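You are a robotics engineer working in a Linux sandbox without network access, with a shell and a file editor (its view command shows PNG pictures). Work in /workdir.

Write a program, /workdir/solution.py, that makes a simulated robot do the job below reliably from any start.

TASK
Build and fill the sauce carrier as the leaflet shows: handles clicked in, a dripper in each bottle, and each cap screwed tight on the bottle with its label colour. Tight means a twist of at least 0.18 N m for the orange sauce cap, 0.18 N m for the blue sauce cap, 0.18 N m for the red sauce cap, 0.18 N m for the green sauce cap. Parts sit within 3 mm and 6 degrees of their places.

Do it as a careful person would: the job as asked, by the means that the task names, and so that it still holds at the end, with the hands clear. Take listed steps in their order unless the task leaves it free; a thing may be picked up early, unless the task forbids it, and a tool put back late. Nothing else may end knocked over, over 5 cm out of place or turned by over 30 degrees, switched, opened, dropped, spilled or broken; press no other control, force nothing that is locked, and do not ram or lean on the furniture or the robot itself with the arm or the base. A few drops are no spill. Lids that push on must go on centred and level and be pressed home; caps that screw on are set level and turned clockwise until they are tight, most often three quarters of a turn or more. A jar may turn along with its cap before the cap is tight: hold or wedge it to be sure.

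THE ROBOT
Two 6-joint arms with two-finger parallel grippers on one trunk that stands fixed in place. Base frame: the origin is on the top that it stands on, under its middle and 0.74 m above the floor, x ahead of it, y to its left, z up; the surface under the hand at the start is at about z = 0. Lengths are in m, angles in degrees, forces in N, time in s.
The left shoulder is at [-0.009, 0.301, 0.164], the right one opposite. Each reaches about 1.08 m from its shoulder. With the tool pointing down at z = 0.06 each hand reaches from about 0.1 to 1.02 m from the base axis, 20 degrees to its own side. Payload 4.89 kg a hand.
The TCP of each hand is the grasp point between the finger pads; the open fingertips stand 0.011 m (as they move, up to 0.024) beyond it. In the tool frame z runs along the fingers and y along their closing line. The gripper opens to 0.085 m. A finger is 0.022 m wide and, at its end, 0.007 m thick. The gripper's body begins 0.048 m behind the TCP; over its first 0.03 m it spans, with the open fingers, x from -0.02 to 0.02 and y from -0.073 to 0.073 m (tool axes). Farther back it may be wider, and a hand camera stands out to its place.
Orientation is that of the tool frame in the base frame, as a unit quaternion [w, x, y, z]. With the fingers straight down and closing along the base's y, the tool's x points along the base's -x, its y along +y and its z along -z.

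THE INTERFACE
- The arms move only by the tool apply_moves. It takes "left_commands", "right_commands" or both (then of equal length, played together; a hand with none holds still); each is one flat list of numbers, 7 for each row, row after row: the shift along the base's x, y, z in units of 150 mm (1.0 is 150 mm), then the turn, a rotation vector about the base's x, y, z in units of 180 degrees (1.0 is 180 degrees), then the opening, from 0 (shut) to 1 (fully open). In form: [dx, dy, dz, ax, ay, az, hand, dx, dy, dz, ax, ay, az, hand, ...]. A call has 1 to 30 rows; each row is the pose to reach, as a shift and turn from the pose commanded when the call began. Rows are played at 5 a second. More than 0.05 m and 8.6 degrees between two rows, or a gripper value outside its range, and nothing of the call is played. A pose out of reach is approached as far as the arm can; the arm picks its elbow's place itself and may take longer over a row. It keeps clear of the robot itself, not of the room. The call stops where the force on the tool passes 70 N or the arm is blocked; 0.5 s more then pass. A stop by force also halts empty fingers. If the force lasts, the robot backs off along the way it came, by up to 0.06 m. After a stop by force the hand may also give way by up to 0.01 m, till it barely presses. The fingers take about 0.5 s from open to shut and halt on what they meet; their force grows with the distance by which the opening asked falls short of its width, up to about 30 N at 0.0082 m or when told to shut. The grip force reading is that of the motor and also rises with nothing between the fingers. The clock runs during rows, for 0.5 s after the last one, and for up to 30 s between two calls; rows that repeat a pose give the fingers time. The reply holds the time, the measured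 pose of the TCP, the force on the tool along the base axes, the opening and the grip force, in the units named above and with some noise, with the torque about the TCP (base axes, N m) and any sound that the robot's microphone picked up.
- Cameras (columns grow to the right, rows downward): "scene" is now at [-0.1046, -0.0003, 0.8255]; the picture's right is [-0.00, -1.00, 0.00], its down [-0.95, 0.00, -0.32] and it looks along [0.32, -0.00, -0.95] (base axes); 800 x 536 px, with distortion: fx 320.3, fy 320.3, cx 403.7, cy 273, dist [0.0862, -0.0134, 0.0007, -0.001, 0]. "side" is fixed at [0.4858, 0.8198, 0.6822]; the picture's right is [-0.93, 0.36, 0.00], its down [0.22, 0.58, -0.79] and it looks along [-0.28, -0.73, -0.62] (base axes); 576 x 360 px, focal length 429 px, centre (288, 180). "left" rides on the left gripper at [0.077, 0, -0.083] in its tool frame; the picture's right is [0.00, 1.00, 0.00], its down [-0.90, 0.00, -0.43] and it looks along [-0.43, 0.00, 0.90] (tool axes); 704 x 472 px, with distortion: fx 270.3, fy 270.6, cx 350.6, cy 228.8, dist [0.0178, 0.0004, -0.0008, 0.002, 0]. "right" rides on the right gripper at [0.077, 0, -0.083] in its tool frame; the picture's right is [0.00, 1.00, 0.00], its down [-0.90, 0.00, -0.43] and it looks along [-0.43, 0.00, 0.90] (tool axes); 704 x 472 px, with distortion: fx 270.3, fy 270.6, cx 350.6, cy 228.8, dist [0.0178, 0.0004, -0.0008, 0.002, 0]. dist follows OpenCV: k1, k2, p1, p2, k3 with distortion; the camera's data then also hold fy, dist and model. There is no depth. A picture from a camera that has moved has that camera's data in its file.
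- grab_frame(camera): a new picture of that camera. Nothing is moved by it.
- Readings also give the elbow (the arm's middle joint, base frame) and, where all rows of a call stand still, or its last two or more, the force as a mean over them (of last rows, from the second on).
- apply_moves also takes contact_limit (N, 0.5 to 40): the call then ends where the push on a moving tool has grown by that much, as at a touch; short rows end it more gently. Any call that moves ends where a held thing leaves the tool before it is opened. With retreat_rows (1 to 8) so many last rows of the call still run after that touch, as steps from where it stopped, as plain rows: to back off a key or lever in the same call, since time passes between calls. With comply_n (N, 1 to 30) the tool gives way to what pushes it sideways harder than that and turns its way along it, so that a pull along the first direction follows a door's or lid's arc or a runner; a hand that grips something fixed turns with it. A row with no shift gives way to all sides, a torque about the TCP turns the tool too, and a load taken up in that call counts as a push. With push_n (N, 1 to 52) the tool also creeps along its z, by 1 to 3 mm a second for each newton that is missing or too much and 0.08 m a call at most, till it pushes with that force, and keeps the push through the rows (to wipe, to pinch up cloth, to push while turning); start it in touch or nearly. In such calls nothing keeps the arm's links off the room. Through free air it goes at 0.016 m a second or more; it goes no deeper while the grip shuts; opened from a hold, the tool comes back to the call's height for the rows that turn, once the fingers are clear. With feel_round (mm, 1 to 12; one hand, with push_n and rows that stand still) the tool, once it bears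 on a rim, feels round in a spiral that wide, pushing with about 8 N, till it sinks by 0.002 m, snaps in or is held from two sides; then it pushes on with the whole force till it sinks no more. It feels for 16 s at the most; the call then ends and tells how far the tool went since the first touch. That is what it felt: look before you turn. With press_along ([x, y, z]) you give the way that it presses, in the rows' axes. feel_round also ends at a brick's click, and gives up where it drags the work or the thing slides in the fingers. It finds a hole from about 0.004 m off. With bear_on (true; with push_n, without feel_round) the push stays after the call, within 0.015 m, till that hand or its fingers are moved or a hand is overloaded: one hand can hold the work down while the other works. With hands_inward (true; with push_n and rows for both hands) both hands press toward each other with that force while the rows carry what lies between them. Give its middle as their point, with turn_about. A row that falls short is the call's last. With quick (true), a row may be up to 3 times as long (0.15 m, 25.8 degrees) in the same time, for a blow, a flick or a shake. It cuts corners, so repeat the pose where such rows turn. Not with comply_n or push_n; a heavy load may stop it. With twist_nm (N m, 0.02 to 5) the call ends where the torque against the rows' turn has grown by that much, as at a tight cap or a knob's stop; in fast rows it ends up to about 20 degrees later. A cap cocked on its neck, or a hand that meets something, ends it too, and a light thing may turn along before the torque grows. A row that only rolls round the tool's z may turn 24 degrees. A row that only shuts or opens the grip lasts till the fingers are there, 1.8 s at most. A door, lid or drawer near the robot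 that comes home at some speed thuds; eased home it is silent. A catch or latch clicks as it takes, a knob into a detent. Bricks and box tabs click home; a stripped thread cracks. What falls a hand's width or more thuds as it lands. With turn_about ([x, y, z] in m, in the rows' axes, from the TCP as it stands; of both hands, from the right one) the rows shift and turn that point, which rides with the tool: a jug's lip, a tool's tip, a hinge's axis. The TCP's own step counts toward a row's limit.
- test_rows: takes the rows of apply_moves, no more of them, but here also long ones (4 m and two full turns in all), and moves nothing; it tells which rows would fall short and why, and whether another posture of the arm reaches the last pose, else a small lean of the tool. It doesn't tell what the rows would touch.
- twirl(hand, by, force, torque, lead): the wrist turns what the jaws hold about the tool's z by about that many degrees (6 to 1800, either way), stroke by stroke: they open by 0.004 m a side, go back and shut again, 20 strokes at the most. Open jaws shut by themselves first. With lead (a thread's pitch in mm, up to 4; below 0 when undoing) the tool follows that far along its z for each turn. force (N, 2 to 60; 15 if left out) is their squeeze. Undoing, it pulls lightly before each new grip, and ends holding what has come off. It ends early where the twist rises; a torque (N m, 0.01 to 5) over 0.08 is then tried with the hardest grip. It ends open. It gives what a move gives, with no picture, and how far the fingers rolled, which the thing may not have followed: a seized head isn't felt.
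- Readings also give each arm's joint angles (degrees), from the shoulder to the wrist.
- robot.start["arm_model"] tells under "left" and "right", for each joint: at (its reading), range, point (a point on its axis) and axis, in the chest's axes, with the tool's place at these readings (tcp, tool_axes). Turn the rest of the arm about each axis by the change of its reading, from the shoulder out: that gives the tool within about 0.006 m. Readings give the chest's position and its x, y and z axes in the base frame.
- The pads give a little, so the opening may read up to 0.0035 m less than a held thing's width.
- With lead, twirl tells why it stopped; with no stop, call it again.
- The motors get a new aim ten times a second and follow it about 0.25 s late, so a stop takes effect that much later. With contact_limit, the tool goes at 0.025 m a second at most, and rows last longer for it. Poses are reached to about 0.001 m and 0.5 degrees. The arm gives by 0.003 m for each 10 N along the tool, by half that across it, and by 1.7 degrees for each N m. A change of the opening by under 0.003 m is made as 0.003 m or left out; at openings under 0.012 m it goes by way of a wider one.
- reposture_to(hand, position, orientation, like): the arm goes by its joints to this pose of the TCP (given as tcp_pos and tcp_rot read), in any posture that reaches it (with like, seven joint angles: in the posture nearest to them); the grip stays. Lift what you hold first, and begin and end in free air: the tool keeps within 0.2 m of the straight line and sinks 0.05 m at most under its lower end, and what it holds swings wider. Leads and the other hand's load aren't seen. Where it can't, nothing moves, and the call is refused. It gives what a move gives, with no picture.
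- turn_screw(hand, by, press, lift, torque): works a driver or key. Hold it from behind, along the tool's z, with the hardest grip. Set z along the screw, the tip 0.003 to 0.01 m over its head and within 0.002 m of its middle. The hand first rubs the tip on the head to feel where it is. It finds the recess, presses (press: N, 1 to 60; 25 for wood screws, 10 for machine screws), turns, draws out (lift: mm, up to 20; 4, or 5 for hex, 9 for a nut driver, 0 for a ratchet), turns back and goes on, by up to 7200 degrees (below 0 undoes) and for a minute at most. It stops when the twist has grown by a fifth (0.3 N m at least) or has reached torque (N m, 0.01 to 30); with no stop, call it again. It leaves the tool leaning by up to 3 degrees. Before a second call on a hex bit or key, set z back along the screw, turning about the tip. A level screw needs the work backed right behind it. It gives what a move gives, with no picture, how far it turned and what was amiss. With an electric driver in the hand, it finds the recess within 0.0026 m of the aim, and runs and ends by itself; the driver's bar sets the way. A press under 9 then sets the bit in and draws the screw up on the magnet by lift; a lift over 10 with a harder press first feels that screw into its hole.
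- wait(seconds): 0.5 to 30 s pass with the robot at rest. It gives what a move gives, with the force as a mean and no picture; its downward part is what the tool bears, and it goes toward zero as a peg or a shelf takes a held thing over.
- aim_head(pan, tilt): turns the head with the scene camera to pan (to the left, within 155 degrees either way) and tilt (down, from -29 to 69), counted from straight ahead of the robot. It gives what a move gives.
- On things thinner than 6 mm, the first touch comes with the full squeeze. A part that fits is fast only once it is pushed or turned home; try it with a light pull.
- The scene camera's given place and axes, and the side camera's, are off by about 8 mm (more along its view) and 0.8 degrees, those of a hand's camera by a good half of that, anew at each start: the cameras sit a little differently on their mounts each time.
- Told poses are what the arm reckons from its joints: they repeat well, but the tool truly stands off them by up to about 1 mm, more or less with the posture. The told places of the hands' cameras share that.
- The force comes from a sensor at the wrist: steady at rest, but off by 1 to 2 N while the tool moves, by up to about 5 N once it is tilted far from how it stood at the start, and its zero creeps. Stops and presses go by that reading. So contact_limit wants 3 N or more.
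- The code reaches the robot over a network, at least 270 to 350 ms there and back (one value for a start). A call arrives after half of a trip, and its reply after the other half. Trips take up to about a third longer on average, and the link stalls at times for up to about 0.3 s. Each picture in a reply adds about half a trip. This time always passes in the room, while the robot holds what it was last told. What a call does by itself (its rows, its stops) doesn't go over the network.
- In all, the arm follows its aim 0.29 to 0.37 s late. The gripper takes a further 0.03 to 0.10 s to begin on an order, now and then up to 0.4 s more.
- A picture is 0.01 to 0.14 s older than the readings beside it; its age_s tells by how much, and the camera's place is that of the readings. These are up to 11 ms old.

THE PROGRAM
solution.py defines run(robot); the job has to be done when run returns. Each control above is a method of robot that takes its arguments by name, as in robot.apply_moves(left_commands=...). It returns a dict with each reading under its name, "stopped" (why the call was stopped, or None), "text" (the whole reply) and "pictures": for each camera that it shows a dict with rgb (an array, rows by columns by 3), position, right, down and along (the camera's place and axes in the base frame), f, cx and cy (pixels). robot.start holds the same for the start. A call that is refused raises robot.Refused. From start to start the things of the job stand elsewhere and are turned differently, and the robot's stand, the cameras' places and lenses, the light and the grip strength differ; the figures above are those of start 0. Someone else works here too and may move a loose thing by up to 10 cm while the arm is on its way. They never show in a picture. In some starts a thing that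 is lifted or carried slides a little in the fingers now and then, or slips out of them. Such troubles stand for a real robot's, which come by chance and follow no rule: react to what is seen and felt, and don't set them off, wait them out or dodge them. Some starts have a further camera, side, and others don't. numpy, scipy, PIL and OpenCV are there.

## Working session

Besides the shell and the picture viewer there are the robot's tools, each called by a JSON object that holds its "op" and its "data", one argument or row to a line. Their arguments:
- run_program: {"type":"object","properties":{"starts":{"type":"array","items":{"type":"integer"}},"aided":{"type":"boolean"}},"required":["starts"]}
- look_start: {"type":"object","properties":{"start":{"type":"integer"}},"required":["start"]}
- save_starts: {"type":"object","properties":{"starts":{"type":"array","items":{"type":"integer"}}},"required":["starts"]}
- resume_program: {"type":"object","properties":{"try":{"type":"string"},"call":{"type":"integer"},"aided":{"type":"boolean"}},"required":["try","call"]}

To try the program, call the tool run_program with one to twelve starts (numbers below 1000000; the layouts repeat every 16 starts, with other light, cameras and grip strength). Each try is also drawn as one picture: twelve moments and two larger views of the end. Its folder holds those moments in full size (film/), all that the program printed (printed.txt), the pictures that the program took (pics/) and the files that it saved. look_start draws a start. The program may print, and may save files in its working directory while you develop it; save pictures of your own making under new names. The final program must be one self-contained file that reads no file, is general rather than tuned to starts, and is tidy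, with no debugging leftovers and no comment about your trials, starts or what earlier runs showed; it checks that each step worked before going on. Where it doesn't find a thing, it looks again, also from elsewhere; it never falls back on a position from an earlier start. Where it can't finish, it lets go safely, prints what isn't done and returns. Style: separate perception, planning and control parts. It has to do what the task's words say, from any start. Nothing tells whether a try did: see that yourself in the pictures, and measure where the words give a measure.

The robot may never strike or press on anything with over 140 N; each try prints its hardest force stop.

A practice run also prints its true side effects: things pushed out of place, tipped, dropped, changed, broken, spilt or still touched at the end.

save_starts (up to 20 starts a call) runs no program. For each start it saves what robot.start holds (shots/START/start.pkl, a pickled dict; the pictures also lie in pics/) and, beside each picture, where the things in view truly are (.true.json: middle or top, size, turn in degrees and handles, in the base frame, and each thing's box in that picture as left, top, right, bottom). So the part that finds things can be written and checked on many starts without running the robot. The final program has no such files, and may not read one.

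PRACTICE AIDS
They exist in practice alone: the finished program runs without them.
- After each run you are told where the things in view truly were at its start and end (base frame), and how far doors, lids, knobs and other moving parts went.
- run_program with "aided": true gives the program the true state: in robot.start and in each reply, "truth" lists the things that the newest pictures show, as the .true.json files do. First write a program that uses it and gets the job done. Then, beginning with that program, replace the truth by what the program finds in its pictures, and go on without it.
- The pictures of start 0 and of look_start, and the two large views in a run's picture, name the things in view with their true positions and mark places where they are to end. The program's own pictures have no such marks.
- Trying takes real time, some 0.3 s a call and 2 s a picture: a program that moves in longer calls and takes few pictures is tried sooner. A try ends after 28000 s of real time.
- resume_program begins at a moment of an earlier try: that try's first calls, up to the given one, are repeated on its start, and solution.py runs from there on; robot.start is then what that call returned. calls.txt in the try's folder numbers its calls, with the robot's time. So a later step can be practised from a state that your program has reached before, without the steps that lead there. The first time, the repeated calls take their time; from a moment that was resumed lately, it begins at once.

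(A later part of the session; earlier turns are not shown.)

```bash
cd /workdir && ls && wc -l src/*.py && cat dev/build.sh
```

```text
dev
pics
runs
shots
solution.py
src
start0
truth16.txt
    23 src/a_head.py
   266 src/b_geometry.py
   275 src/c_kit.py
   267 src/d_vision.py
   388 src/e_finding.py
   226 src/f_arm.py
   316 src/g_plans.py
   206 src/h_hand.py
   449 src/i_job.py
  2416 total
#!/bin/bash
# build.sh        -> dev/lib.py only;  build.sh debug [extra.py] -> solution.py with logging;  build.sh final -> clean solution.py
cd /workdir; cat src/[a-z]_*.py > dev/lib.py
if [ "$1" = debug ]; then cat dev/lib.py dev/debug.py $2 > solution.py; fi
if [ "$1" = final ]; then cp dev/lib.py solution.py; fi
python -c "import ast;ast.parse(open('/workdir/dev/lib.py').read())"
```

```bash
cd /workdir && dev/build.sh debug && cd dev && (timeout 550 python t_plan.py 0 2 4 > /tmp/tp_a.txt 2>&1 &) ; cd /workdir && cat src/i_job.py
```

```text
# ======================================================================================
# Control: looking at things and handling them
# ======================================================================================

SOCKET_DEPTH = 0.018
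SEARCH_ROUNDS = [np.r_[[0 * Z], circle(count) * radius * MM] for count, radius in ((4, 0.8), (6, 1.4), (8, 2.2))]


class Bench:
    """Both hands at work: they get about, look, pick things up and set them down."""

    def __init__(self, robot):
        readings = dict(robot.start)
        self.hands = {side: Hand(robot, readings, side) for side in SIDES}
        self.scene = Scene()
        self.planner = Planner(self.scene, {side: hand.linkage for side, hand in self.hands.items()},
                               lambda side: self.hands[side].posture)
        self.origin = None

    def go(self, hand, posture):
        """Brings an arm to a posture by a free way, with the other arm out of that way."""
        other = self.hands[OTHER[hand.side]]
        for arm, goal in (other, self.planner.parking(other.side)), (hand, posture):
            if length((goal - arm.posture) * TRAVEL_WEIGHTS) > (0.03 if arm is other else 0.002):
                room = self.planner.room(arm.side, other_parked=False)
                route = room.route(arm.posture, goal, max(arm.width, arm.opening), arm.load_points)
                if route is None:
                    raise Hindrance(arm.side, goal, "has no free way")
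                arm.follow(route)

    def view_from(self, hand):
        """A new picture by a hand's camera."""
        screens = [(shape_of(CAMERA_POLE), np.eye(4))]
        for arm in self.hands.values():
            capsules = arm.linkage.capsules(arm.posture[None])[0]
            screens += [(shape_of(capsules[:Linkage.ELBOW] if arm is hand else capsules), np.eye(4)),
                        (hand_shape(arm.width), arm.pose)]
        return View(hand.picture(), hand.pose @ hand.mount, tuple(screens))

    def look_at(self, hand, *things):
        """Measures the things and the hand's load from where the hand is."""
        view, places = self.view_from(hand), [thing.corners for thing in things]
        if hand.load:
            hand.load_pose = pose_in_hand(view, hand.load.kind, hand.pose, hand.load_pose)
            hand.load.pose = hand.pose @ hand.load_pose
        self.scene.update(view)
        for thing, place in zip(things, places):
            if not self.scene.measure(view, thing) or length(thing.corners - place).max() > 0.018:
                raise Hindrance(hand.side, hand.posture, f"does not see the {thing.kind.name} where it was")
        return view

    def get_ready(self):
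        """Draws the arms up and in, finds where their cameras sit and looks round their shoulders."""
        for hand in self.hands.values():
            heading, reach = hand.posture[:2]
            pictures = [hand.picture()]
            for posture in ((heading, reach, CRUISE, 0, 0, 0),
                            (heading, 0.36, CRUISE, 0, 0, 0),
                            (heading, 0.36, CRUISE, 0, 0, hand.linkage.outward * 100 * DEG)):
                hand.follow([np.array(posture)])
                pictures.append(hand.picture())
            hand.mount = measure_mount(pictures)
            hand.gains = measure_gains(pictures, hand.mount)
            self.look_at(hand)

    def find(self, *kinds):
        """Looks from one place after another till no thing of these kinds is lacking."""
        looks = []
        while self.scene.lacking(*kinds):
            lacking = self.scene.lacking(*kinds)
            if len(looks) == 20:
                raise Setback("it can't find: " + ", ".join(kind.name for kind in lacking))
            target = self.planner.next_target(lacking, looks)
            hand = self.go_to_see(target, max(kind.viewing_distance for kind in lacking),
                                  [view.eye for view, _ in looks])
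            looks.append((self.view_from(hand), target))
            self.scene.update(looks[-1][0], widen=0.02 * max(len(looks) - 6, 0))

    def go_to_see(self, target, nearest, earlier_eyes):
        for side, posture in self.planner.viewpoints(target, nearest, earlier_eyes)[:6]:
            try:
                self.go(self.hands[side], posture)
                return self.hands[side]
            except Setback as setback:
                print(f"Trying another viewpoint: {setback}.")
        raise Setback("no viewpoint can be reached")

    def stand_before(self, hand, thing, grip, opening):
        """Brings the hand to a little short of a grip on a thing, from where it can take a close look."""
        hand.opening = min(opening, FULLY_OPEN)
        self.go(hand, hand.posture_for(backed_off(thing.pose @ grip, STAND_OFF)))
        if abs(hand.width - hand.opening) > 3 * MM:
            hand.set_opening(opening)

    def grasp(self, thing, transfer):
        """Shuts the transfer's hand on a thing. Gives the thing's pose in the tool frame."""
        hand, pinch = self.hands[transfer.side], transfer.pinch
        self.stand_before(hand, thing, transfer.grip, max(pinch.width * MM, 0.012) + FINGER_PLAY)
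        self.look_at(hand, thing)
        hand.close_in(backed_off(thing.pose @ transfer.grip, 2 * MM * pinch.on_shoulder))
        if pinch.on_shoulder:
            hand.set_opening((pinch.width + 3.5) * MM)
            hand.touch_down(6 * MM)
            hand.glide(raised(hand.pose, -1.2 * MM))
            hand.set_opening(pinch.width * MM)
        planned = inverse(transfer.grip)
        miss = difference(inverse(hand.pose) @ thing.pose, planned)
        if not hand.pinch(pinch.width * MM):
            self.scene.disbelieve(thing)
            raise Setback(f"the fingers did not close on the {thing.kind.name}")
        return nudged(planned, miss * [1, 0, not pinch.on_shoulder, 0, 1, 0])

    def pick_up(self, part, transfer):
        hand, pose_in_tool = self.hands[transfer.side], self.grasp(part, transfer)
        self.origin = part.pose, part.carrier
        hand.hold(part, pose_in_tool)
        hand.glide(raised(hand.pose, LIFT))
        return hand

    def hover_over(self, hand, goal, height):
        self.look_at(hand)
        self.go(hand, hand.posture_for(raised(goal @ inverse(hand.load_pose), height)))

    @staticmethod
    def lower_load(hand, goal, height):
        """Lowers the load from a height above its goal. Tells at what height it bears, or None."""
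        aim = goal @ inverse(hand.load_pose)
        if not hand.glide(raised(aim, height), CAREFUL, contact_limit=5):
            hand.settle_at(raised(aim, height))
            if not (hand.load.kind is SLAT and hand.wiggle_in() or hand.touch_down(height + 0.016)):
                return None
        return hand.height - aim[2, 3]

    def slide_in(self, hand, goal, depth, slack, offsets):
        """Slides the load down a seat till it bears within `slack` of its goal.

        Where it bears on an edge, it is lifted and tried at the next offset. If none will do,
        it ends above the seat again and gives False.
        """
        height = depth
        hand.glide(raised(goal @ inverse(hand.load_pose), depth + 0.014), CAREFUL)
        for offset in offsets:
            height = self.lower_load(hand, shift(offset) @ goal, height + 3 * MM)
            if height is None:
                break
            if height < slack:
                return True
            hand.glide(raised(hand.pose, 3 * MM))
        hand.glide(raised(hand.pose, goal[2, 3] + depth + HOVER - hand.load.pose[2, 3]))
        return False

    @staticmethod
    def release(hand, pose, state, carrier):
        part = hand.load
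        hand.let_go()
        part.pose, part.state, part.carrier = pose, state, carrier
        hand.back_off()

    def set_down(self, hand, spot, carrier=None):
        """Stands the load on a free spot, or in a socket of the carrier."""
        self.hover_over(hand, spot, LIFT)
        self.look_at(hand)
        if not self.slide_in(hand, spot, SOCKET_DEPTH, 0.012, SEARCH_ROUNDS[1]):
            raise Setback(f"the {hand.load.kind.name} can't be set down")
        self.release(hand, spot, LOOSE, carrier)

    def recover(self):
        """Leaves both hands empty and clear of the things. A load goes back where it came from."""
        for hand in self.hands.values():
            if hand.load:
                self.set_down(hand, *self.origin)
            if hand.among_things:
                hand.withdraw()
                self.look_at(hand)

    def stand_clear(self):
        """Lowers any load till it bears and lets go, and parks both arms."""
        for hand in sorted(self.hands.values(), key=lambda hand: not (hand.load or hand.among_things)):
            try:
                if hand.load:
                    hand.touch_down(hand.height)
                hand.withdraw()
                self.go(hand, self.planner.parking(hand.side))
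            except Setback as setback:
                print(f"The {hand.side} hand stays where it is: {setback}.")


# ======================================================================================
# Control: the job
# ======================================================================================

TIGHT_TWIST = 0.18
TIGHT_CAP_HEIGHT = 0.14
THREAD_ANGLE = 660 * DEG
HARD_PRESS = 51
SEATED = 2.5 * MM
ATTEMPTS = 8


class Job:
    """Builds the carrier step by step, as the leaflet shows."""

    def __init__(self, robot):
        self.bench = Bench(robot)
        self.hands, self.scene, self.planner = self.bench.hands, self.bench.scene, self.bench.planner
        self.fastenings = {CAP: (self.screw_on, self.centre), HANDLE: (self.click_in,)}
        self.parts_in = {}
        self.finished = set()
        self.approved_base = None

    @property
    def base(self):
        return self.scene.all_of(BASE)[0]

    def support_of(self, seat):
        """The thing that takes the seat's part."""
        if seat.kind in (DRIPPER, CAP):
            return next(part for other, part in self.parts_in.items()
                        if other.kind is BOTTLE and other.sauce == seat.sauce)
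        return self.base

    def goal_of(self, seat):
        goal, support = seat.pose_on(self.base.pose), self.support_of(seat)
        if support.kind is BOTTLE:
            goal[:2, 3] = support.pose[:2, 3]
        return goal

    # ---- bringing things ----

    def bring_base_within_reach(self):
        """Slides the base a little if the arms can't do all their work on it where it stands."""
        if self.approved_base and length(self.base.corners - self.approved_base.corners).max() < 0.015:
            return
        slide = None if self.planner.can_finish_on(self.base.pose) else self.planner.base_shift(self.base)
        if slide:
            hand = self.hands[slide.side]
            self.bench.grasp(self.base, slide)
            hand.glide(slide.goal @ slide.grip, CAREFUL, contact_limit=15)
            self.scene.move(self.base, slide.goal)
            hand.withdraw()
            self.bench.look_at(hand, self.base)
        self.approved_base = copy.copy(self.base)

    def insert(self, hand, seat, spin):
        part, support, depth = hand.load, self.support_of(seat), seat.depth * MM
        self.bench.hover_over(hand, self.goal_of(seat) @ spin, depth + HOVER)
        for offsets in SEARCH_ROUNDS:
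            self.bench.look_at(hand, support)
            goal = self.goal_of(seat) @ spin
            if self.bench.slide_in(hand, goal, depth, seat.slack * MM, offsets):
                felt_home = part.pose[2, 3] < goal[2, 3] + SEATED
                self.bench.release(hand, goal, FITTED, support)
                self.parts_in[seat] = part
                if seat.kind not in self.fastenings and felt_home and self.scene.measure(self.bench.view_from(hand), part):
                    self.finished.add(seat)
                return
        raise Setback(f"the {seat} does not go down into its place")

    def bring(self, seats):
        """Takes a part one move nearer to one of these seats."""
        self.bench.find(BASE, seats[0].kind)
        self.bring_base_within_reach()
        for seat, part in itertools.product(self.planner.in_order(seats, self.base), self.scene.besides()):
            goal = self.goal_of(seat)
            transfer = seat.takes(part) and self.planner.transfer(part, goal, seat.depth * MM + HOVER)
            if transfer:
                break
        else:
            for part in filter(seats[0].takes, self.scene.things):
                self.scene.disbelieve(part)
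            raise Setback(f"no hand can bring the {seats[0]}")
        hand = self.bench.pick_up(part, transfer)
        if transfer.goal is goal:
            self.insert(hand, seat, transfer.spin)
        else:
            self.bench.set_down(hand, transfer.goal @ transfer.spin)

    # ---- fastening ----

    def stand_over(self, cap, turned=0):
        """Brings a hand over a cap, turned by about this angle from where its stroke begins.

        Gives the hand, its grip on the cap and the spins open to it.
        """
        plan = self.planner.turning(cap.top)
        if plan is None:
            raise Setback("no hand can turn the cap")
        hand, spins = self.hands[plan[0]], plan[1][:, 5]
        grip = inverse(cap.pose) @ hand.linkage.poses(plan[1])[np.argmin(np.abs(spins[0] - turned - spins))]
        self.bench.stand_before(hand, cap, grip, CAP_WIDTH + FINGER_PLAY)
        self.scene.refer_to(self.bench.look_at(hand, cap), self.base)
        return hand, cap.pose @ grip, spins

    @staticmethod
    def pinch_cap(hand):
        if not hand.pinch(CAP_WIDTH):
            raise Setback("the fingers did not close on the cap")

    def screw_on(self, seat):
        """Runs a cap down its thread between the fingers, and tightens it."""
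        cap = self.parts_in[seat]
        hand, grip, spins = self.stand_over(cap)
        if cap.pose[2, 3] > TIGHT_CAP_HEIGHT + MM:
            hand.close_in(grip)
            strokes = int(np.ceil(THREAD_ANGLE / np.ptp(spins) - 0.01))
            for _ in range(strokes):
                self.pinch_cap(hand)
                hand.spin_to(spins[0] - THREAD_ANGLE / strokes, cap.top, push_n=8)
                point = np.r_[cap.top[:2], hand.height]
                hand.let_go()
                hand.spin_to(spins[0], point, 20 * DEG, quick=True)
        self.tighten(hand, cap, spins)

    @staticmethod
    def tighten(hand, cap, spins):
        """Turns a cap under pressing fingertips till they slip on it.

        The pressure wedges the bottle against the base, so that it can't turn along.
        """
        touch_height = TIGHT_CAP_HEIGHT + CAP.shape.bounds.high[2] + fingertip(0)
        hand.glide(shift(np.r_[cap.top[:2], touch_height + 0.012] - hand.pose[:3, 3]) @ hand.pose)
        hand.set_opening(0)
        idle = hand.twist
        if not hand.touch_down(0.017) or abs(hand.height - touch_height) > 2.5 * MM:
            raise Setback("the cap did not run down its thread")
        cap.pose[2, 3] = TIGHT_CAP_HEIGHT
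        hand.press(HARD_PRESS)
        twists, given_way = [0], np.zeros(2)
        for spin in spins[3:27:3]:
            given_way += hand.pose[:2, 3] - cap.top[:2]
            hand.spin_to(spin, cap.top, 4 * DEG, push_n=HARD_PRESS, bear_on=True)
            twists.append(hand.twist - idle)
            if sorted(twists)[-2] > 1.35 * TIGHT_TWIST:
                break
        hand.ease_off(given_way)
        hand.back_off()
        if sorted(twists)[-2] < 1.2 * TIGHT_TWIST:
            raise Setback(f"the cap took a twist of only {sorted(twists)[-2]:.2f} N m")

    def centre(self, seat):
        """Lifts a bottle by its cap back to the middle of its cell, if tightening has moved it.

        It is measured from two sides, so that the camera's errors cancel.
        """
        cap, bottle = self.parts_in[seat], self.support_of(seat)
        for tolerance in np.array([1.4, 1.5, 1.7, 1.9]) * MM:
            error = np.zeros(3)
            for turned in np.pi, 0:
                hand, grip, _ = self.stand_over(cap, turned)
                error[:2] += (seat.pose_on(self.base.pose)[:2, 3] - cap.top[:2]) / 2
            bottle.pose[:2, 3] = cap.top[:2]
            if length(error) < tolerance:
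                return
            hand.close_in(grip)
            self.pinch_cap(hand)
            lifted = raised(hand.pose, 5 * MM)
            hand.glide(lifted)
            hand.settle_at(shift(error) @ lifted, beyond=grip[2, 3] - bottle.pose[2, 3])
            hand.touch_down(0.011)
            hand.withdraw()
        raise Setback("the bottle does not stay in the middle of its cell")

    def stand_to_press(self, part):
        """Brings shut fingers over a part. Gives the hand, and its pose on the part's top in the part's frame."""
        plan = self.planner.pressing(part)
        if plan is None:
            raise Setback(f"no hand can press the {part.kind.name}")
        hand, grip = self.hands[plan[0]], inverse(part.pose) @ plan[1]
        self.bench.stand_before(hand, part, grip, 0)
        return hand, grip

    def feel_height(self, seat):
        """Makes sure, by a touch on its top, of a part that was not both felt and seen to go home."""
        part = self.parts_in[seat]
        hand, grip = self.stand_to_press(part)
        hand.close_in(raised(part.pose @ grip, 0.02))
        touched = hand.touch_down(0.026)
        excess = hand.height - (part.pose @ grip)[2, 3]
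        hand.back_off()
        if not touched or excess > SEATED:
            part.pose, part.doubted = raised(part.pose, max(excess, 0)), not touched
            self.start_over(seat)

    def click_in(self, seat):
        handle = self.parts_in[seat]
        hand, grip = self.stand_to_press(handle)
        self.bench.look_at(hand, handle)
        hand.close_in(raised(handle.pose @ grip, 0.01))
        if not hand.touch_down(0.016):
            raise Setback("the fingers met no handle")
        hand.press(HARD_PRESS)
        hand.ease_off()
        hand.back_off()
        if sum(hand.snaps_heard for hand in self.hands.values()) < sum(s.kind is HANDLE for s in self.parts_in):
            raise Setback("the handle did not click")

    def start_over(self, seat):
        """Counts a seat as empty again, so that its part is taken up and fitted anew."""
        print(f"The {seat} does not sit in its place.")
        part = self.parts_in.pop(seat)
        part.state, part.carrier = LOOSE, None if part.doubted else part.carrier

    # ---- the whole ----

    def persist(self, action, *arguments):
        """Does something, starting over after setbacks. True if it worked in the end."""
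        for postures in self.planner.hindered.values():
            postures.clear()
        for attempt in range(ATTEMPTS + 1):
            try:
                if attempt:
                    self.bench.recover()
                if attempt < ATTEMPTS:
                    action(*arguments)
                    return True
            except Setback as setback:
                print(f"Setback: {setback}.")
                if isinstance(setback, Hindrance):
                    self.planner.hindered[setback.side].append(setback.posture)
        return False

    def do_step(self, seats):
        """Fills the seats of one of the leaflet's steps. True if the next step can follow."""
        for _ in range(4 * len(seats)):
            empty = [seat for seat in seats if seat not in self.parts_in]
            if not empty:
                return True
            if not self.persist(self.bring, empty):
                break
            for seat in (self.parts_in.keys() & empty) - self.finished:
                results = [self.persist(fasten, seat) for fasten in self.fastenings.get(seat.kind, [self.feel_height])]
                if all(results) and seat in self.parts_in:
                    self.finished.add(seat)
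        return False

    def run(self):
        if self.persist(self.bench.get_ready) and self.persist(self.bench.find, *FIXTURES, BOTTLE, CAP, HANDLE):
            for step in LEAFLET_STEPS:
                if not self.do_step(step):
                    break
        self.bench.stand_clear()
        undone = [str(seat) for seat in SEATS if seat not in self.finished]
        print(f"Not done: {', '.join(undone)}." if undone else "The carrier is built and filled.")


def run(robot):
    Job(robot).run()
```

```bash
cd /workdir && cat src/h_hand.py && cat dev/debug.py
```

```text
# ======================================================================================
# Control: one arm
# ======================================================================================

ROW_UNITS = np.array([0.15] * 3 + [np.pi] * 3)
BRISK, STEADY, CAREFUL, CREEP = 0.042, 0.016, 0.005, 0.002  # metres per row
TURN_PER_ROW = 7.5 * DEG
TIPPING_FORCE, TIPPING_TORQUE = 2.5, 0.2


class Setback(Exception):
    """Something did not go as planned; the step can be tried again."""


class Hindrance(Setback):
    """An arm did not get to a posture, or could not work there."""

    def __init__(self, side, posture, reason):
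        super().__init__(f"the {side} arm {reason}")
        self.side, self.posture = side, posture


class Hand:
    """Moves one arm and reads its sensors. `readings` is shared by both hands."""

    def __init__(self, robot, readings, side):
        self.robot, self.readings, self.side = robot, readings, side
        shoulder = np.add(robot.start["arm_model"][side]["point"][0], robot.start["chest position"])
        self.linkage = Linkage(shoulder)
        self.mount, self.gains = NOMINAL_MOUNT, np.ones(3)
        self.opening = FULLY_OPEN
        self.load, self.load_pose, self.load_width = None, None, 0.0
        self.among_things = False
        self.snaps_heard = 0

    def read(self, name):
        return np.array(self.readings[f"{self.side}_{name}"], float)

    @property
    def pose(self):
        rotation = Rotation.from_quat(np.roll(self.read("tcp_rot"), -1))
        return shift(self.read("tcp_pos")) @ turn(rotation.as_rotvec())

    @property
    def height(self):
        return self.read("tcp_pos")[2]

    @property
    def twist(self):
        return self.read("ft_torque")[2]

    @property
    def posture(self):
        return self.posture_for(self.pose)

    def posture_for(self, pose):
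        return self.linkage.postures(pose[None])[0]

    @property
    def width(self):
        return float(np.clip(self.read("width"), 0, FULLY_OPEN))

    @property
    def load_points(self):
        return apply(self.load_pose, self.load.kind.shape.extremes) if self.load else np.zeros((0, 3))

    def picture(self):
        return Picture(self.robot.grab_frame(camera=self.side)["pictures"][self.side], self.gains)

    def send(self, steps, **options):
        """Plays one row for each step from the present pose. True if a touch ended it early."""
        rows = np.c_[np.array(steps) / ROW_UNITS, np.full(len(steps), self.opening / FULLY_OPEN)]
        try:
            reply = self.robot.apply_moves(**{f"{self.side}_commands": rows.ravel().tolist()}, **options)
        except self.robot.Refused as refusal:
            raise Setback(f"a move was refused: {refusal}") from refusal
        self.readings.clear()
        self.readings.update(reply)
        self.among_things |= "contact_limit" in options
        self.snaps_heard += any(sound in str(reply.get("heard")) for sound in ("snap", "click"))
        self._check_load()
        stopped = bool(reply["stopped"]) and (bool(self.load) or "left the tool" not in reply["stopped"])
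        if stopped and "contact_limit" not in options:
            raise Hindrance(self.side, self.posture, reply["stopped"])
        return stopped

    def _check_load(self):
        part = self.load
        if part:
            part.pose = self.pose @ self.load_pose
            if self.width < 0.5 * self.load_width:
                self.load, part.state, part.doubted = None, LOOSE, True
                raise Setback(f"the {part.kind.name} slipped out of the fingers")

    def _travel(self, poses_at, stride, **options):
        """Goes along poses_at(0..1), setting off and arriving gently."""
        way = poses_at(np.linspace(0, 1, 21))
        steps = 20 * np.array([difference(after, before) for before, after in zip(way, way[1:])])
        rows = max(length(steps[:, :3]).max() / stride, length(steps[:, 3:]).max() / TURN_PER_ROW, 1)
        calls = int(max(rows // 29, length(steps[:, 3:]).max() // (165 * DEG))) + 1
        paces = np.r_[0.5, np.ones(int(np.ceil(rows / calls)) - 1), 0.5]
        for call in range(calls):
            poses = poses_at((call + np.cumsum(paces) / paces.sum()) / calls)
            if self.send([difference(pose, self.pose) for pose in poses], **options):
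                return True
            if length(difference(poses[-1], self.pose) * [1, 1, 1, 0.1, 0.1, 0.1]) > 6 * MM:
                raise Hindrance(self.side, self.posture, "fell short of its aim")
        return False

    def follow(self, route):
        self.among_things = False
        for posture in route:
            start = self.posture
            self._travel(lambda shares: self.linkage.poses(start + np.outer(shares, posture - start)), BRISK)

    def glide(self, pose, stride=STEADY, **options):
        """Goes straight to a pose. With contact_limit, True if it touched something on the way."""
        start = self.pose
        step = difference(pose, start)
        return self._travel(lambda shares: [nudged(start, share * step) for share in shares], stride, **options)

    def close_in(self, pose):
        """Goes to a pose along the tool's z, feeling for anything in the way."""
        self.glide(backed_off(pose, 0.04))
        if self.glide(pose, CAREFUL, contact_limit=6):
            raise Hindrance(self.side, self.posture, "met something")
        self.settle_at(pose)

    def settle_at(self, pose, beyond=0.0):
        """Makes small corrections till the TCP, or a point beyond it, is as near to its aim as the arm allows."""
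        for tolerance in np.array([0.3, 0.35, 0.4, 0.5, 0.65]) * MM:
            error = difference(pose, self.pose)
            if beyond:
                error = np.r_[apply(pose - self.pose, beyond * Z), 0, 0, 0]
            if length(error * [1, 1, 0.2, 0, 0, 0.06]) < tolerance:
                return
            self.send([error])

    def set_opening(self, opening):
        self.opening = min(opening, FULLY_OPEN)
        self.send(np.zeros((2, 6)))

    def pinch(self, width):
        """Shuts the fingers on something of this width. If there is none, they open again."""
        self.set_opening(0)
        closed_on_it = max(width - 4.5 * MM, 0.4 * width) < self.width < width + 3 * MM
        if not closed_on_it:
            self.set_opening(max(width, self.width) + FINGER_PLAY)
        return closed_on_it

    def hold(self, part, pose_in_tool):
        self.load, self.load_pose, self.load_width = part, pose_in_tool, self.width
        part.state, part.carrier = HELD, None

    def let_go(self):
        if self.load:
            self.load.state, self.load = LOOSE, None
        self.set_opening(self.width + FINGER_PLAY)

    def back_off(self):
        self.send(np.linspace(0, difference(backed_off(self.pose, STAND_OFF), self.pose), 6)[1:])
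        self.among_things = False

    def withdraw(self):
        """Lets go of whatever the fingers hold, and backs out from among the things."""
        if self.opening == 0 and self.width > 2 * MM:
            self.let_go()
        if self.among_things:
            self.back_off()

    def touch_down(self, reach):
        """Goes down, by this much at most, till the tool or its load bears on something."""
        return self.glide(raised(self.pose, -reach), CREEP, contact_limit=5)

    def wiggle_in(self):
        """Lowers a long load by 0.008 m in small circles, in which each of its ends finds its groove.

        True if it still bears on something. An end that bears alone tips the load between the
        pads under a small force, but its torque shows.
        """
        start, force, torque = self.pose, self.read("force"), self.read("ft_torque")
        shares = np.linspace(0, 1, 31)[1:, None]
        circles = 1.7 * MM * np.sin(np.pi * shares) ** 0.4 * np.resize(circle(8), (30, 3))
        touched = self.send(np.c_[circles - 8 * MM * shares * Z, np.zeros((30, 3))], contact_limit=10)
        bearing = (self.read("force") - force)[2] / TIPPING_FORCE
        tipping = abs((self.read("ft_torque") - torque) @ start[:3, 1]) / TIPPING_TORQUE
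        return touched or (bearing > 0.5 and tipping > 0.5 and bearing + tipping > 1.3)

    def press(self, force):
        """Presses down on what the tool touches, and keeps pressing."""
        self.send(np.zeros((8, 6)), push_n=force, press_along=[0, 0, -1], bear_on=True)

    def ease_off(self, sideways=(0, 0)):
        """Ends a hard press, in which the arm has sprung back by about 0.02 m and given way sideways."""
        self.send(np.linspace(0, np.r_[sideways, 0.022, 0, 0, 0], 6)[1:])

    def spin_to(self, spin, point, per_row=TURN_PER_ROW, **options):
        """Turns the upright tool to this spin, keeping it at the point, or over it while it pushes."""
        for remaining_calls in range(int(abs(spin - self.posture[5]) // (170 * DEG)) + 1, 0, -1):
            angle = (spin - self.posture[5]) / remaining_calls
            height = self.height if "push_n" in options else point[2]
            upright = standing(np.r_[point[:2], height], yaw_of(self.pose @ TOOL_DOWN)) @ TOOL_DOWN
            angles = np.linspace(0, angle, int(abs(angle) / per_row) + 2)
            self.send([difference(pose, self.pose) for pose in upright @ turn(np.outer(angles, -Z))], **options)


# ---- development only: logging wrapper ----
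import pickle as _pk, time as _tm, traceback as _tb, builtins as _bi, copy as _cp
np.set_printoptions(precision=2, suppress=True, linewidth=220)
_U = np.r_[[MM] * 3, [DEG] * 3]
class _Spy:
    def __init__(s, robot):
        s.r, s.start, s.Refused, s.n, s.t, s.frame = robot, robot.start, robot.Refused, 0, 0, None
        s.truth = robot.start.get('truth'); s.npic = 0
    def apply_moves(s, **k):
        rep = s.r.apply_moves(**k); s.n += 1; s.t = rep['time_s']
        a = 'left' if 'left_commands' in k else 'right'
        extra = {q: (v[:110].replace('the force on the tool changed by as much as was asked; the commanded pose now', 'touch') if isinstance(v, str) else v) for q, v in rep.items() if v and not q.startswith(('left_', 'right_', 'chest', 'head', 'text', 'time', 'pict', 'truth')) and 'joints allow' not in q}
        _log(f"  mv {a[0]} n{len(k[a + '_commands']) // 7} { {q: v for q, v in k.items() if 'commands' not in q} or ''} p{(np.array(rep[a + '_tcp_pos']) * 1000).round(1)} w{rep[a + '_width'] * 1000:.1f} F{np.array(rep[a + '_force'])} T{np.array(rep[a + '_ft_torque'])} {extra or ''}")
        return rep
    def wait(s, **k):
        rep = s.r.wait(**k); s.n += 1; s.t = rep['time_s']; return rep
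    def test_rows(s, **k):
        s.n += 1; return s.r.test_rows(**k)
    def grab_frame(s, **k):
        rep = s.r.grab_frame(**k); s.n += 1; s.frame = rep['pictures'][k['camera']]; s.truth = rep.get('truth'); return rep
def _log(text):
    _LOG.write(f"{_SPY.n} {_SPY.t:.0f} {text}\n"); _LOG.flush()
def print(*a):
    _log('PRINT ' + ' '.join(map(str, a))); _bi.print(f'{_SPY.n}', *[str(x)[:110] for x in a])
def _true_gap(t):
    word = {'base': 'base', 'slat': 'slat', 'cap': ' cap'}.get(t.kind.name, t.kind.name)
    c = [x for x in _SPY.truth or [] if word in x['name']]
    if not c: return ''
    x = min(c, key=lambda x: length(np.array(x['centre']) - t.middle))
    return f" true-est{((np.array(x['centre']) - t.middle) * 1000).round(1)} yaw{x['yaw']} tilt{x.get('tilt', 0)}"
def _show(x):
    if isinstance(x, Thing): return f"<{x.sauce} {x.kind.name} {(x.pose[:3, 3] * 1000).round(1)} y{yaw_of(x.pose) / DEG:.1f} up{x.pose[2, 2]:.2f} {x.state}{'?' * int(x.doubted)}>"
    if isinstance(x, Hand): return x.side
    if isinstance(x, Seat): return f'{x}{x.place}'
    if isinstance(x, Kind): return x.name
    if isinstance(x, Transfer): return f"T({x.side} w{x.pinch.width} lean{np.arccos(np.clip(-x.grip[2, 2], -1, 1)) / DEG:.0f} c{x.cost:.2f})"
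    if isinstance(x, np.ndarray) and x.shape == (4, 4): return str((x[:3, 3] * 1000).round(1))
    if isinstance(x, (list, tuple)): return '[' + ','.join(_show(y) for y in x[:4]) + ']'
    if isinstance(x, float): return f'{x:.4f}'
    return str(x).replace('\n', '')[:60]
def _trace(cls, *names):
    for name in names:
        def make(f, name):
            def g(self, *a, **k):
                _log(f"{name} {' '.join(map(_show, a))}"); t0 = _tm.process_time(); r = f(self, *a, **k)
                if cls not in (Job, Bench) or name == 'lower_load': _log(f"  {name} -> {_show(r)} cpu{_tm.process_time() - t0:.1f}")
                return r
            return g
        f = cls.__dict__[name]
        setattr(cls, name, make((lambda f: lambda self, *a, **k: f.__func__(*a, **k))(f) if isinstance(f, staticmethod) else f, name))
def _state(job):
    job = _JOB[0]
    T = job.scene.things
    return dict(things=[{**t.__dict__, 'kind': t.kind.name, 'carrier': T.index(t.carrier) if t.carrier in T else None} for t in T],
                parts_in={SEATS.index(s): T.index(p) for s, p in job.parts_in.items() if p in T}, finished=[SEATS.index(s) for s in job.finished],
                hands={a: dict(pose=h.pose, width=h.width, mount=h.mount, gains=h.gains, opening=h.opening, load=T.index(h.load) if h.load else None, load_pose=h.load_pose, load_width=h.load_width, shoulder=h.linkage.shoulder) for a, h in job.hands.items()})
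_JOB = []
_init = Job.__init__
def _ini(self, robot): _JOB.append(self); _init(self, robot)
Job.__init__ = _ini
_view_from = Bench.view_from
def _view(self, hand):
    v = _view_from(self, hand)
    with open('looks.pkl', 'ab') as f: _pk.dump(dict(n=_SPY.n, side=hand.side, frame={k: x for k, x in _SPY.frame.items() if k != 'rgb'}, truth=_SPY.truth, **_state(self)), f)
    return v
Bench.view_from = _view
_update = Scene.update
def _upd(self, view, *a, **k):
    old = {t: (t.doubted, t.pose) for t in self.things}; t0 = _tm.process_time(); _update(self, view, *a, **k)
    _log(f"  update cpu{_tm.process_time() - t0:.1f} " + ' '.join(['+' + _show(t) + f's{t.support:.2f}' + _true_gap(t) for t in self.things if t not in old] + ['-' + _show(t) for t in old if t not in self.things] + ['~' + _show(t) + _true_gap(t) for t in self.things if t in old and old[t][0] != t.doubted]))
Scene.update = _upd
_check = Scene.measure
def _chk(self, view, thing):
    p = thing.pose; t0 = _tm.process_time(); r = _check(self, view, thing)
    _log(f"  closeup {r} {_show(thing)} moved{(difference(thing.pose, p) / _U)[[0, 1, 5]]} sup{EdgeMatch(view.past(self.besides(thing)), thing.kind.shape, thing.pose, 1.2).support:.2f}{_true_gap(thing)} cpu{_tm.process_time() - t0:.1f}")
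    return r
Scene.measure = _chk
_pih = pose_in_hand
def pose_in_hand(view, kind, tool, expected):
    r = _pih(view, kind, tool, expected)
    _log(f"  inhand {kind.name} {difference(r, expected) / _U} sup{EdgeMatch(view, kind.shape, tool @ r, 1.2).mean_support:.2f}{_true_gap(Thing(kind, tool @ r))}")
    return r
_trace(Bench, 'find', 'go_to_see', 'stand_before', 'pick_up', 'lower_load', 'set_down', 'recover', 'stand_clear')
_trace(Job, 'insert', 'screw_on', 'click_in', 'feel_height', 'centre')
_trace(Planner, 'base_shift'); _trace(Hand, 'wiggle_in')
_trace(Room, 'route')
_RESUME = None
def _restore(spy):
    st = _RESUME; spy.n = st['n']
    spy.start = {**spy.wait(seconds=0.5), 'arm_model': {a: {'point': [h['shoulder']]} for a, h in st['hands'].items()}, 'chest position': [0, 0, 0]}
    job = Job(spy); KN = {k.name: k for k in KINDS + (LEAFLET,)}
    T = job.scene.things = [Thing(**{**{('tints' if k == 'tint' else k): ((v,) if k == 'tint' else v) for k, v in t.items()}, 'kind': KN[t['kind']]}) for t in st['things']]
    for t in T: t.carrier = None if t.carrier is None else T[t.carrier]
    job.parts_in = {SEATS[s]: T[p] for s, p in st['parts_in'].items()}; job.finished = {SEATS[s] for s in st['finished']}
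    for a, h in st['hands'].items():
        H = job.hands[a]; H.mount, H.opening, H.load_pose, H.load_width = h['mount'], h['opening'], h['load_pose'], h['load_width']
        H.gains = h.get('gains', np.ones(3)); H.load = None if h['load'] is None else T[h['load']]
    job.bench.get_ready = lambda: None
    if job.parts_in: job.approved_base = copy.copy(job.base)
    return job
def _resume(spy): _restore(spy).run()
def run(robot):
    global _LOG, _SPY
    _LOG = open('log.txt', 'w'); _SPY = _Spy(robot); t0 = _tm.time()
    try:
        if _RESUME: _resume(_SPY)
        else: Job(_SPY).run()
    except Exception:
        _log(_tb.format_exc()); _bi.print(_tb.format_exc()[-500:])
    _bi.print(f'calls {_SPY.n} sim {_SPY.t:.0f} cpu {_tm.process_time():.0f}')
```

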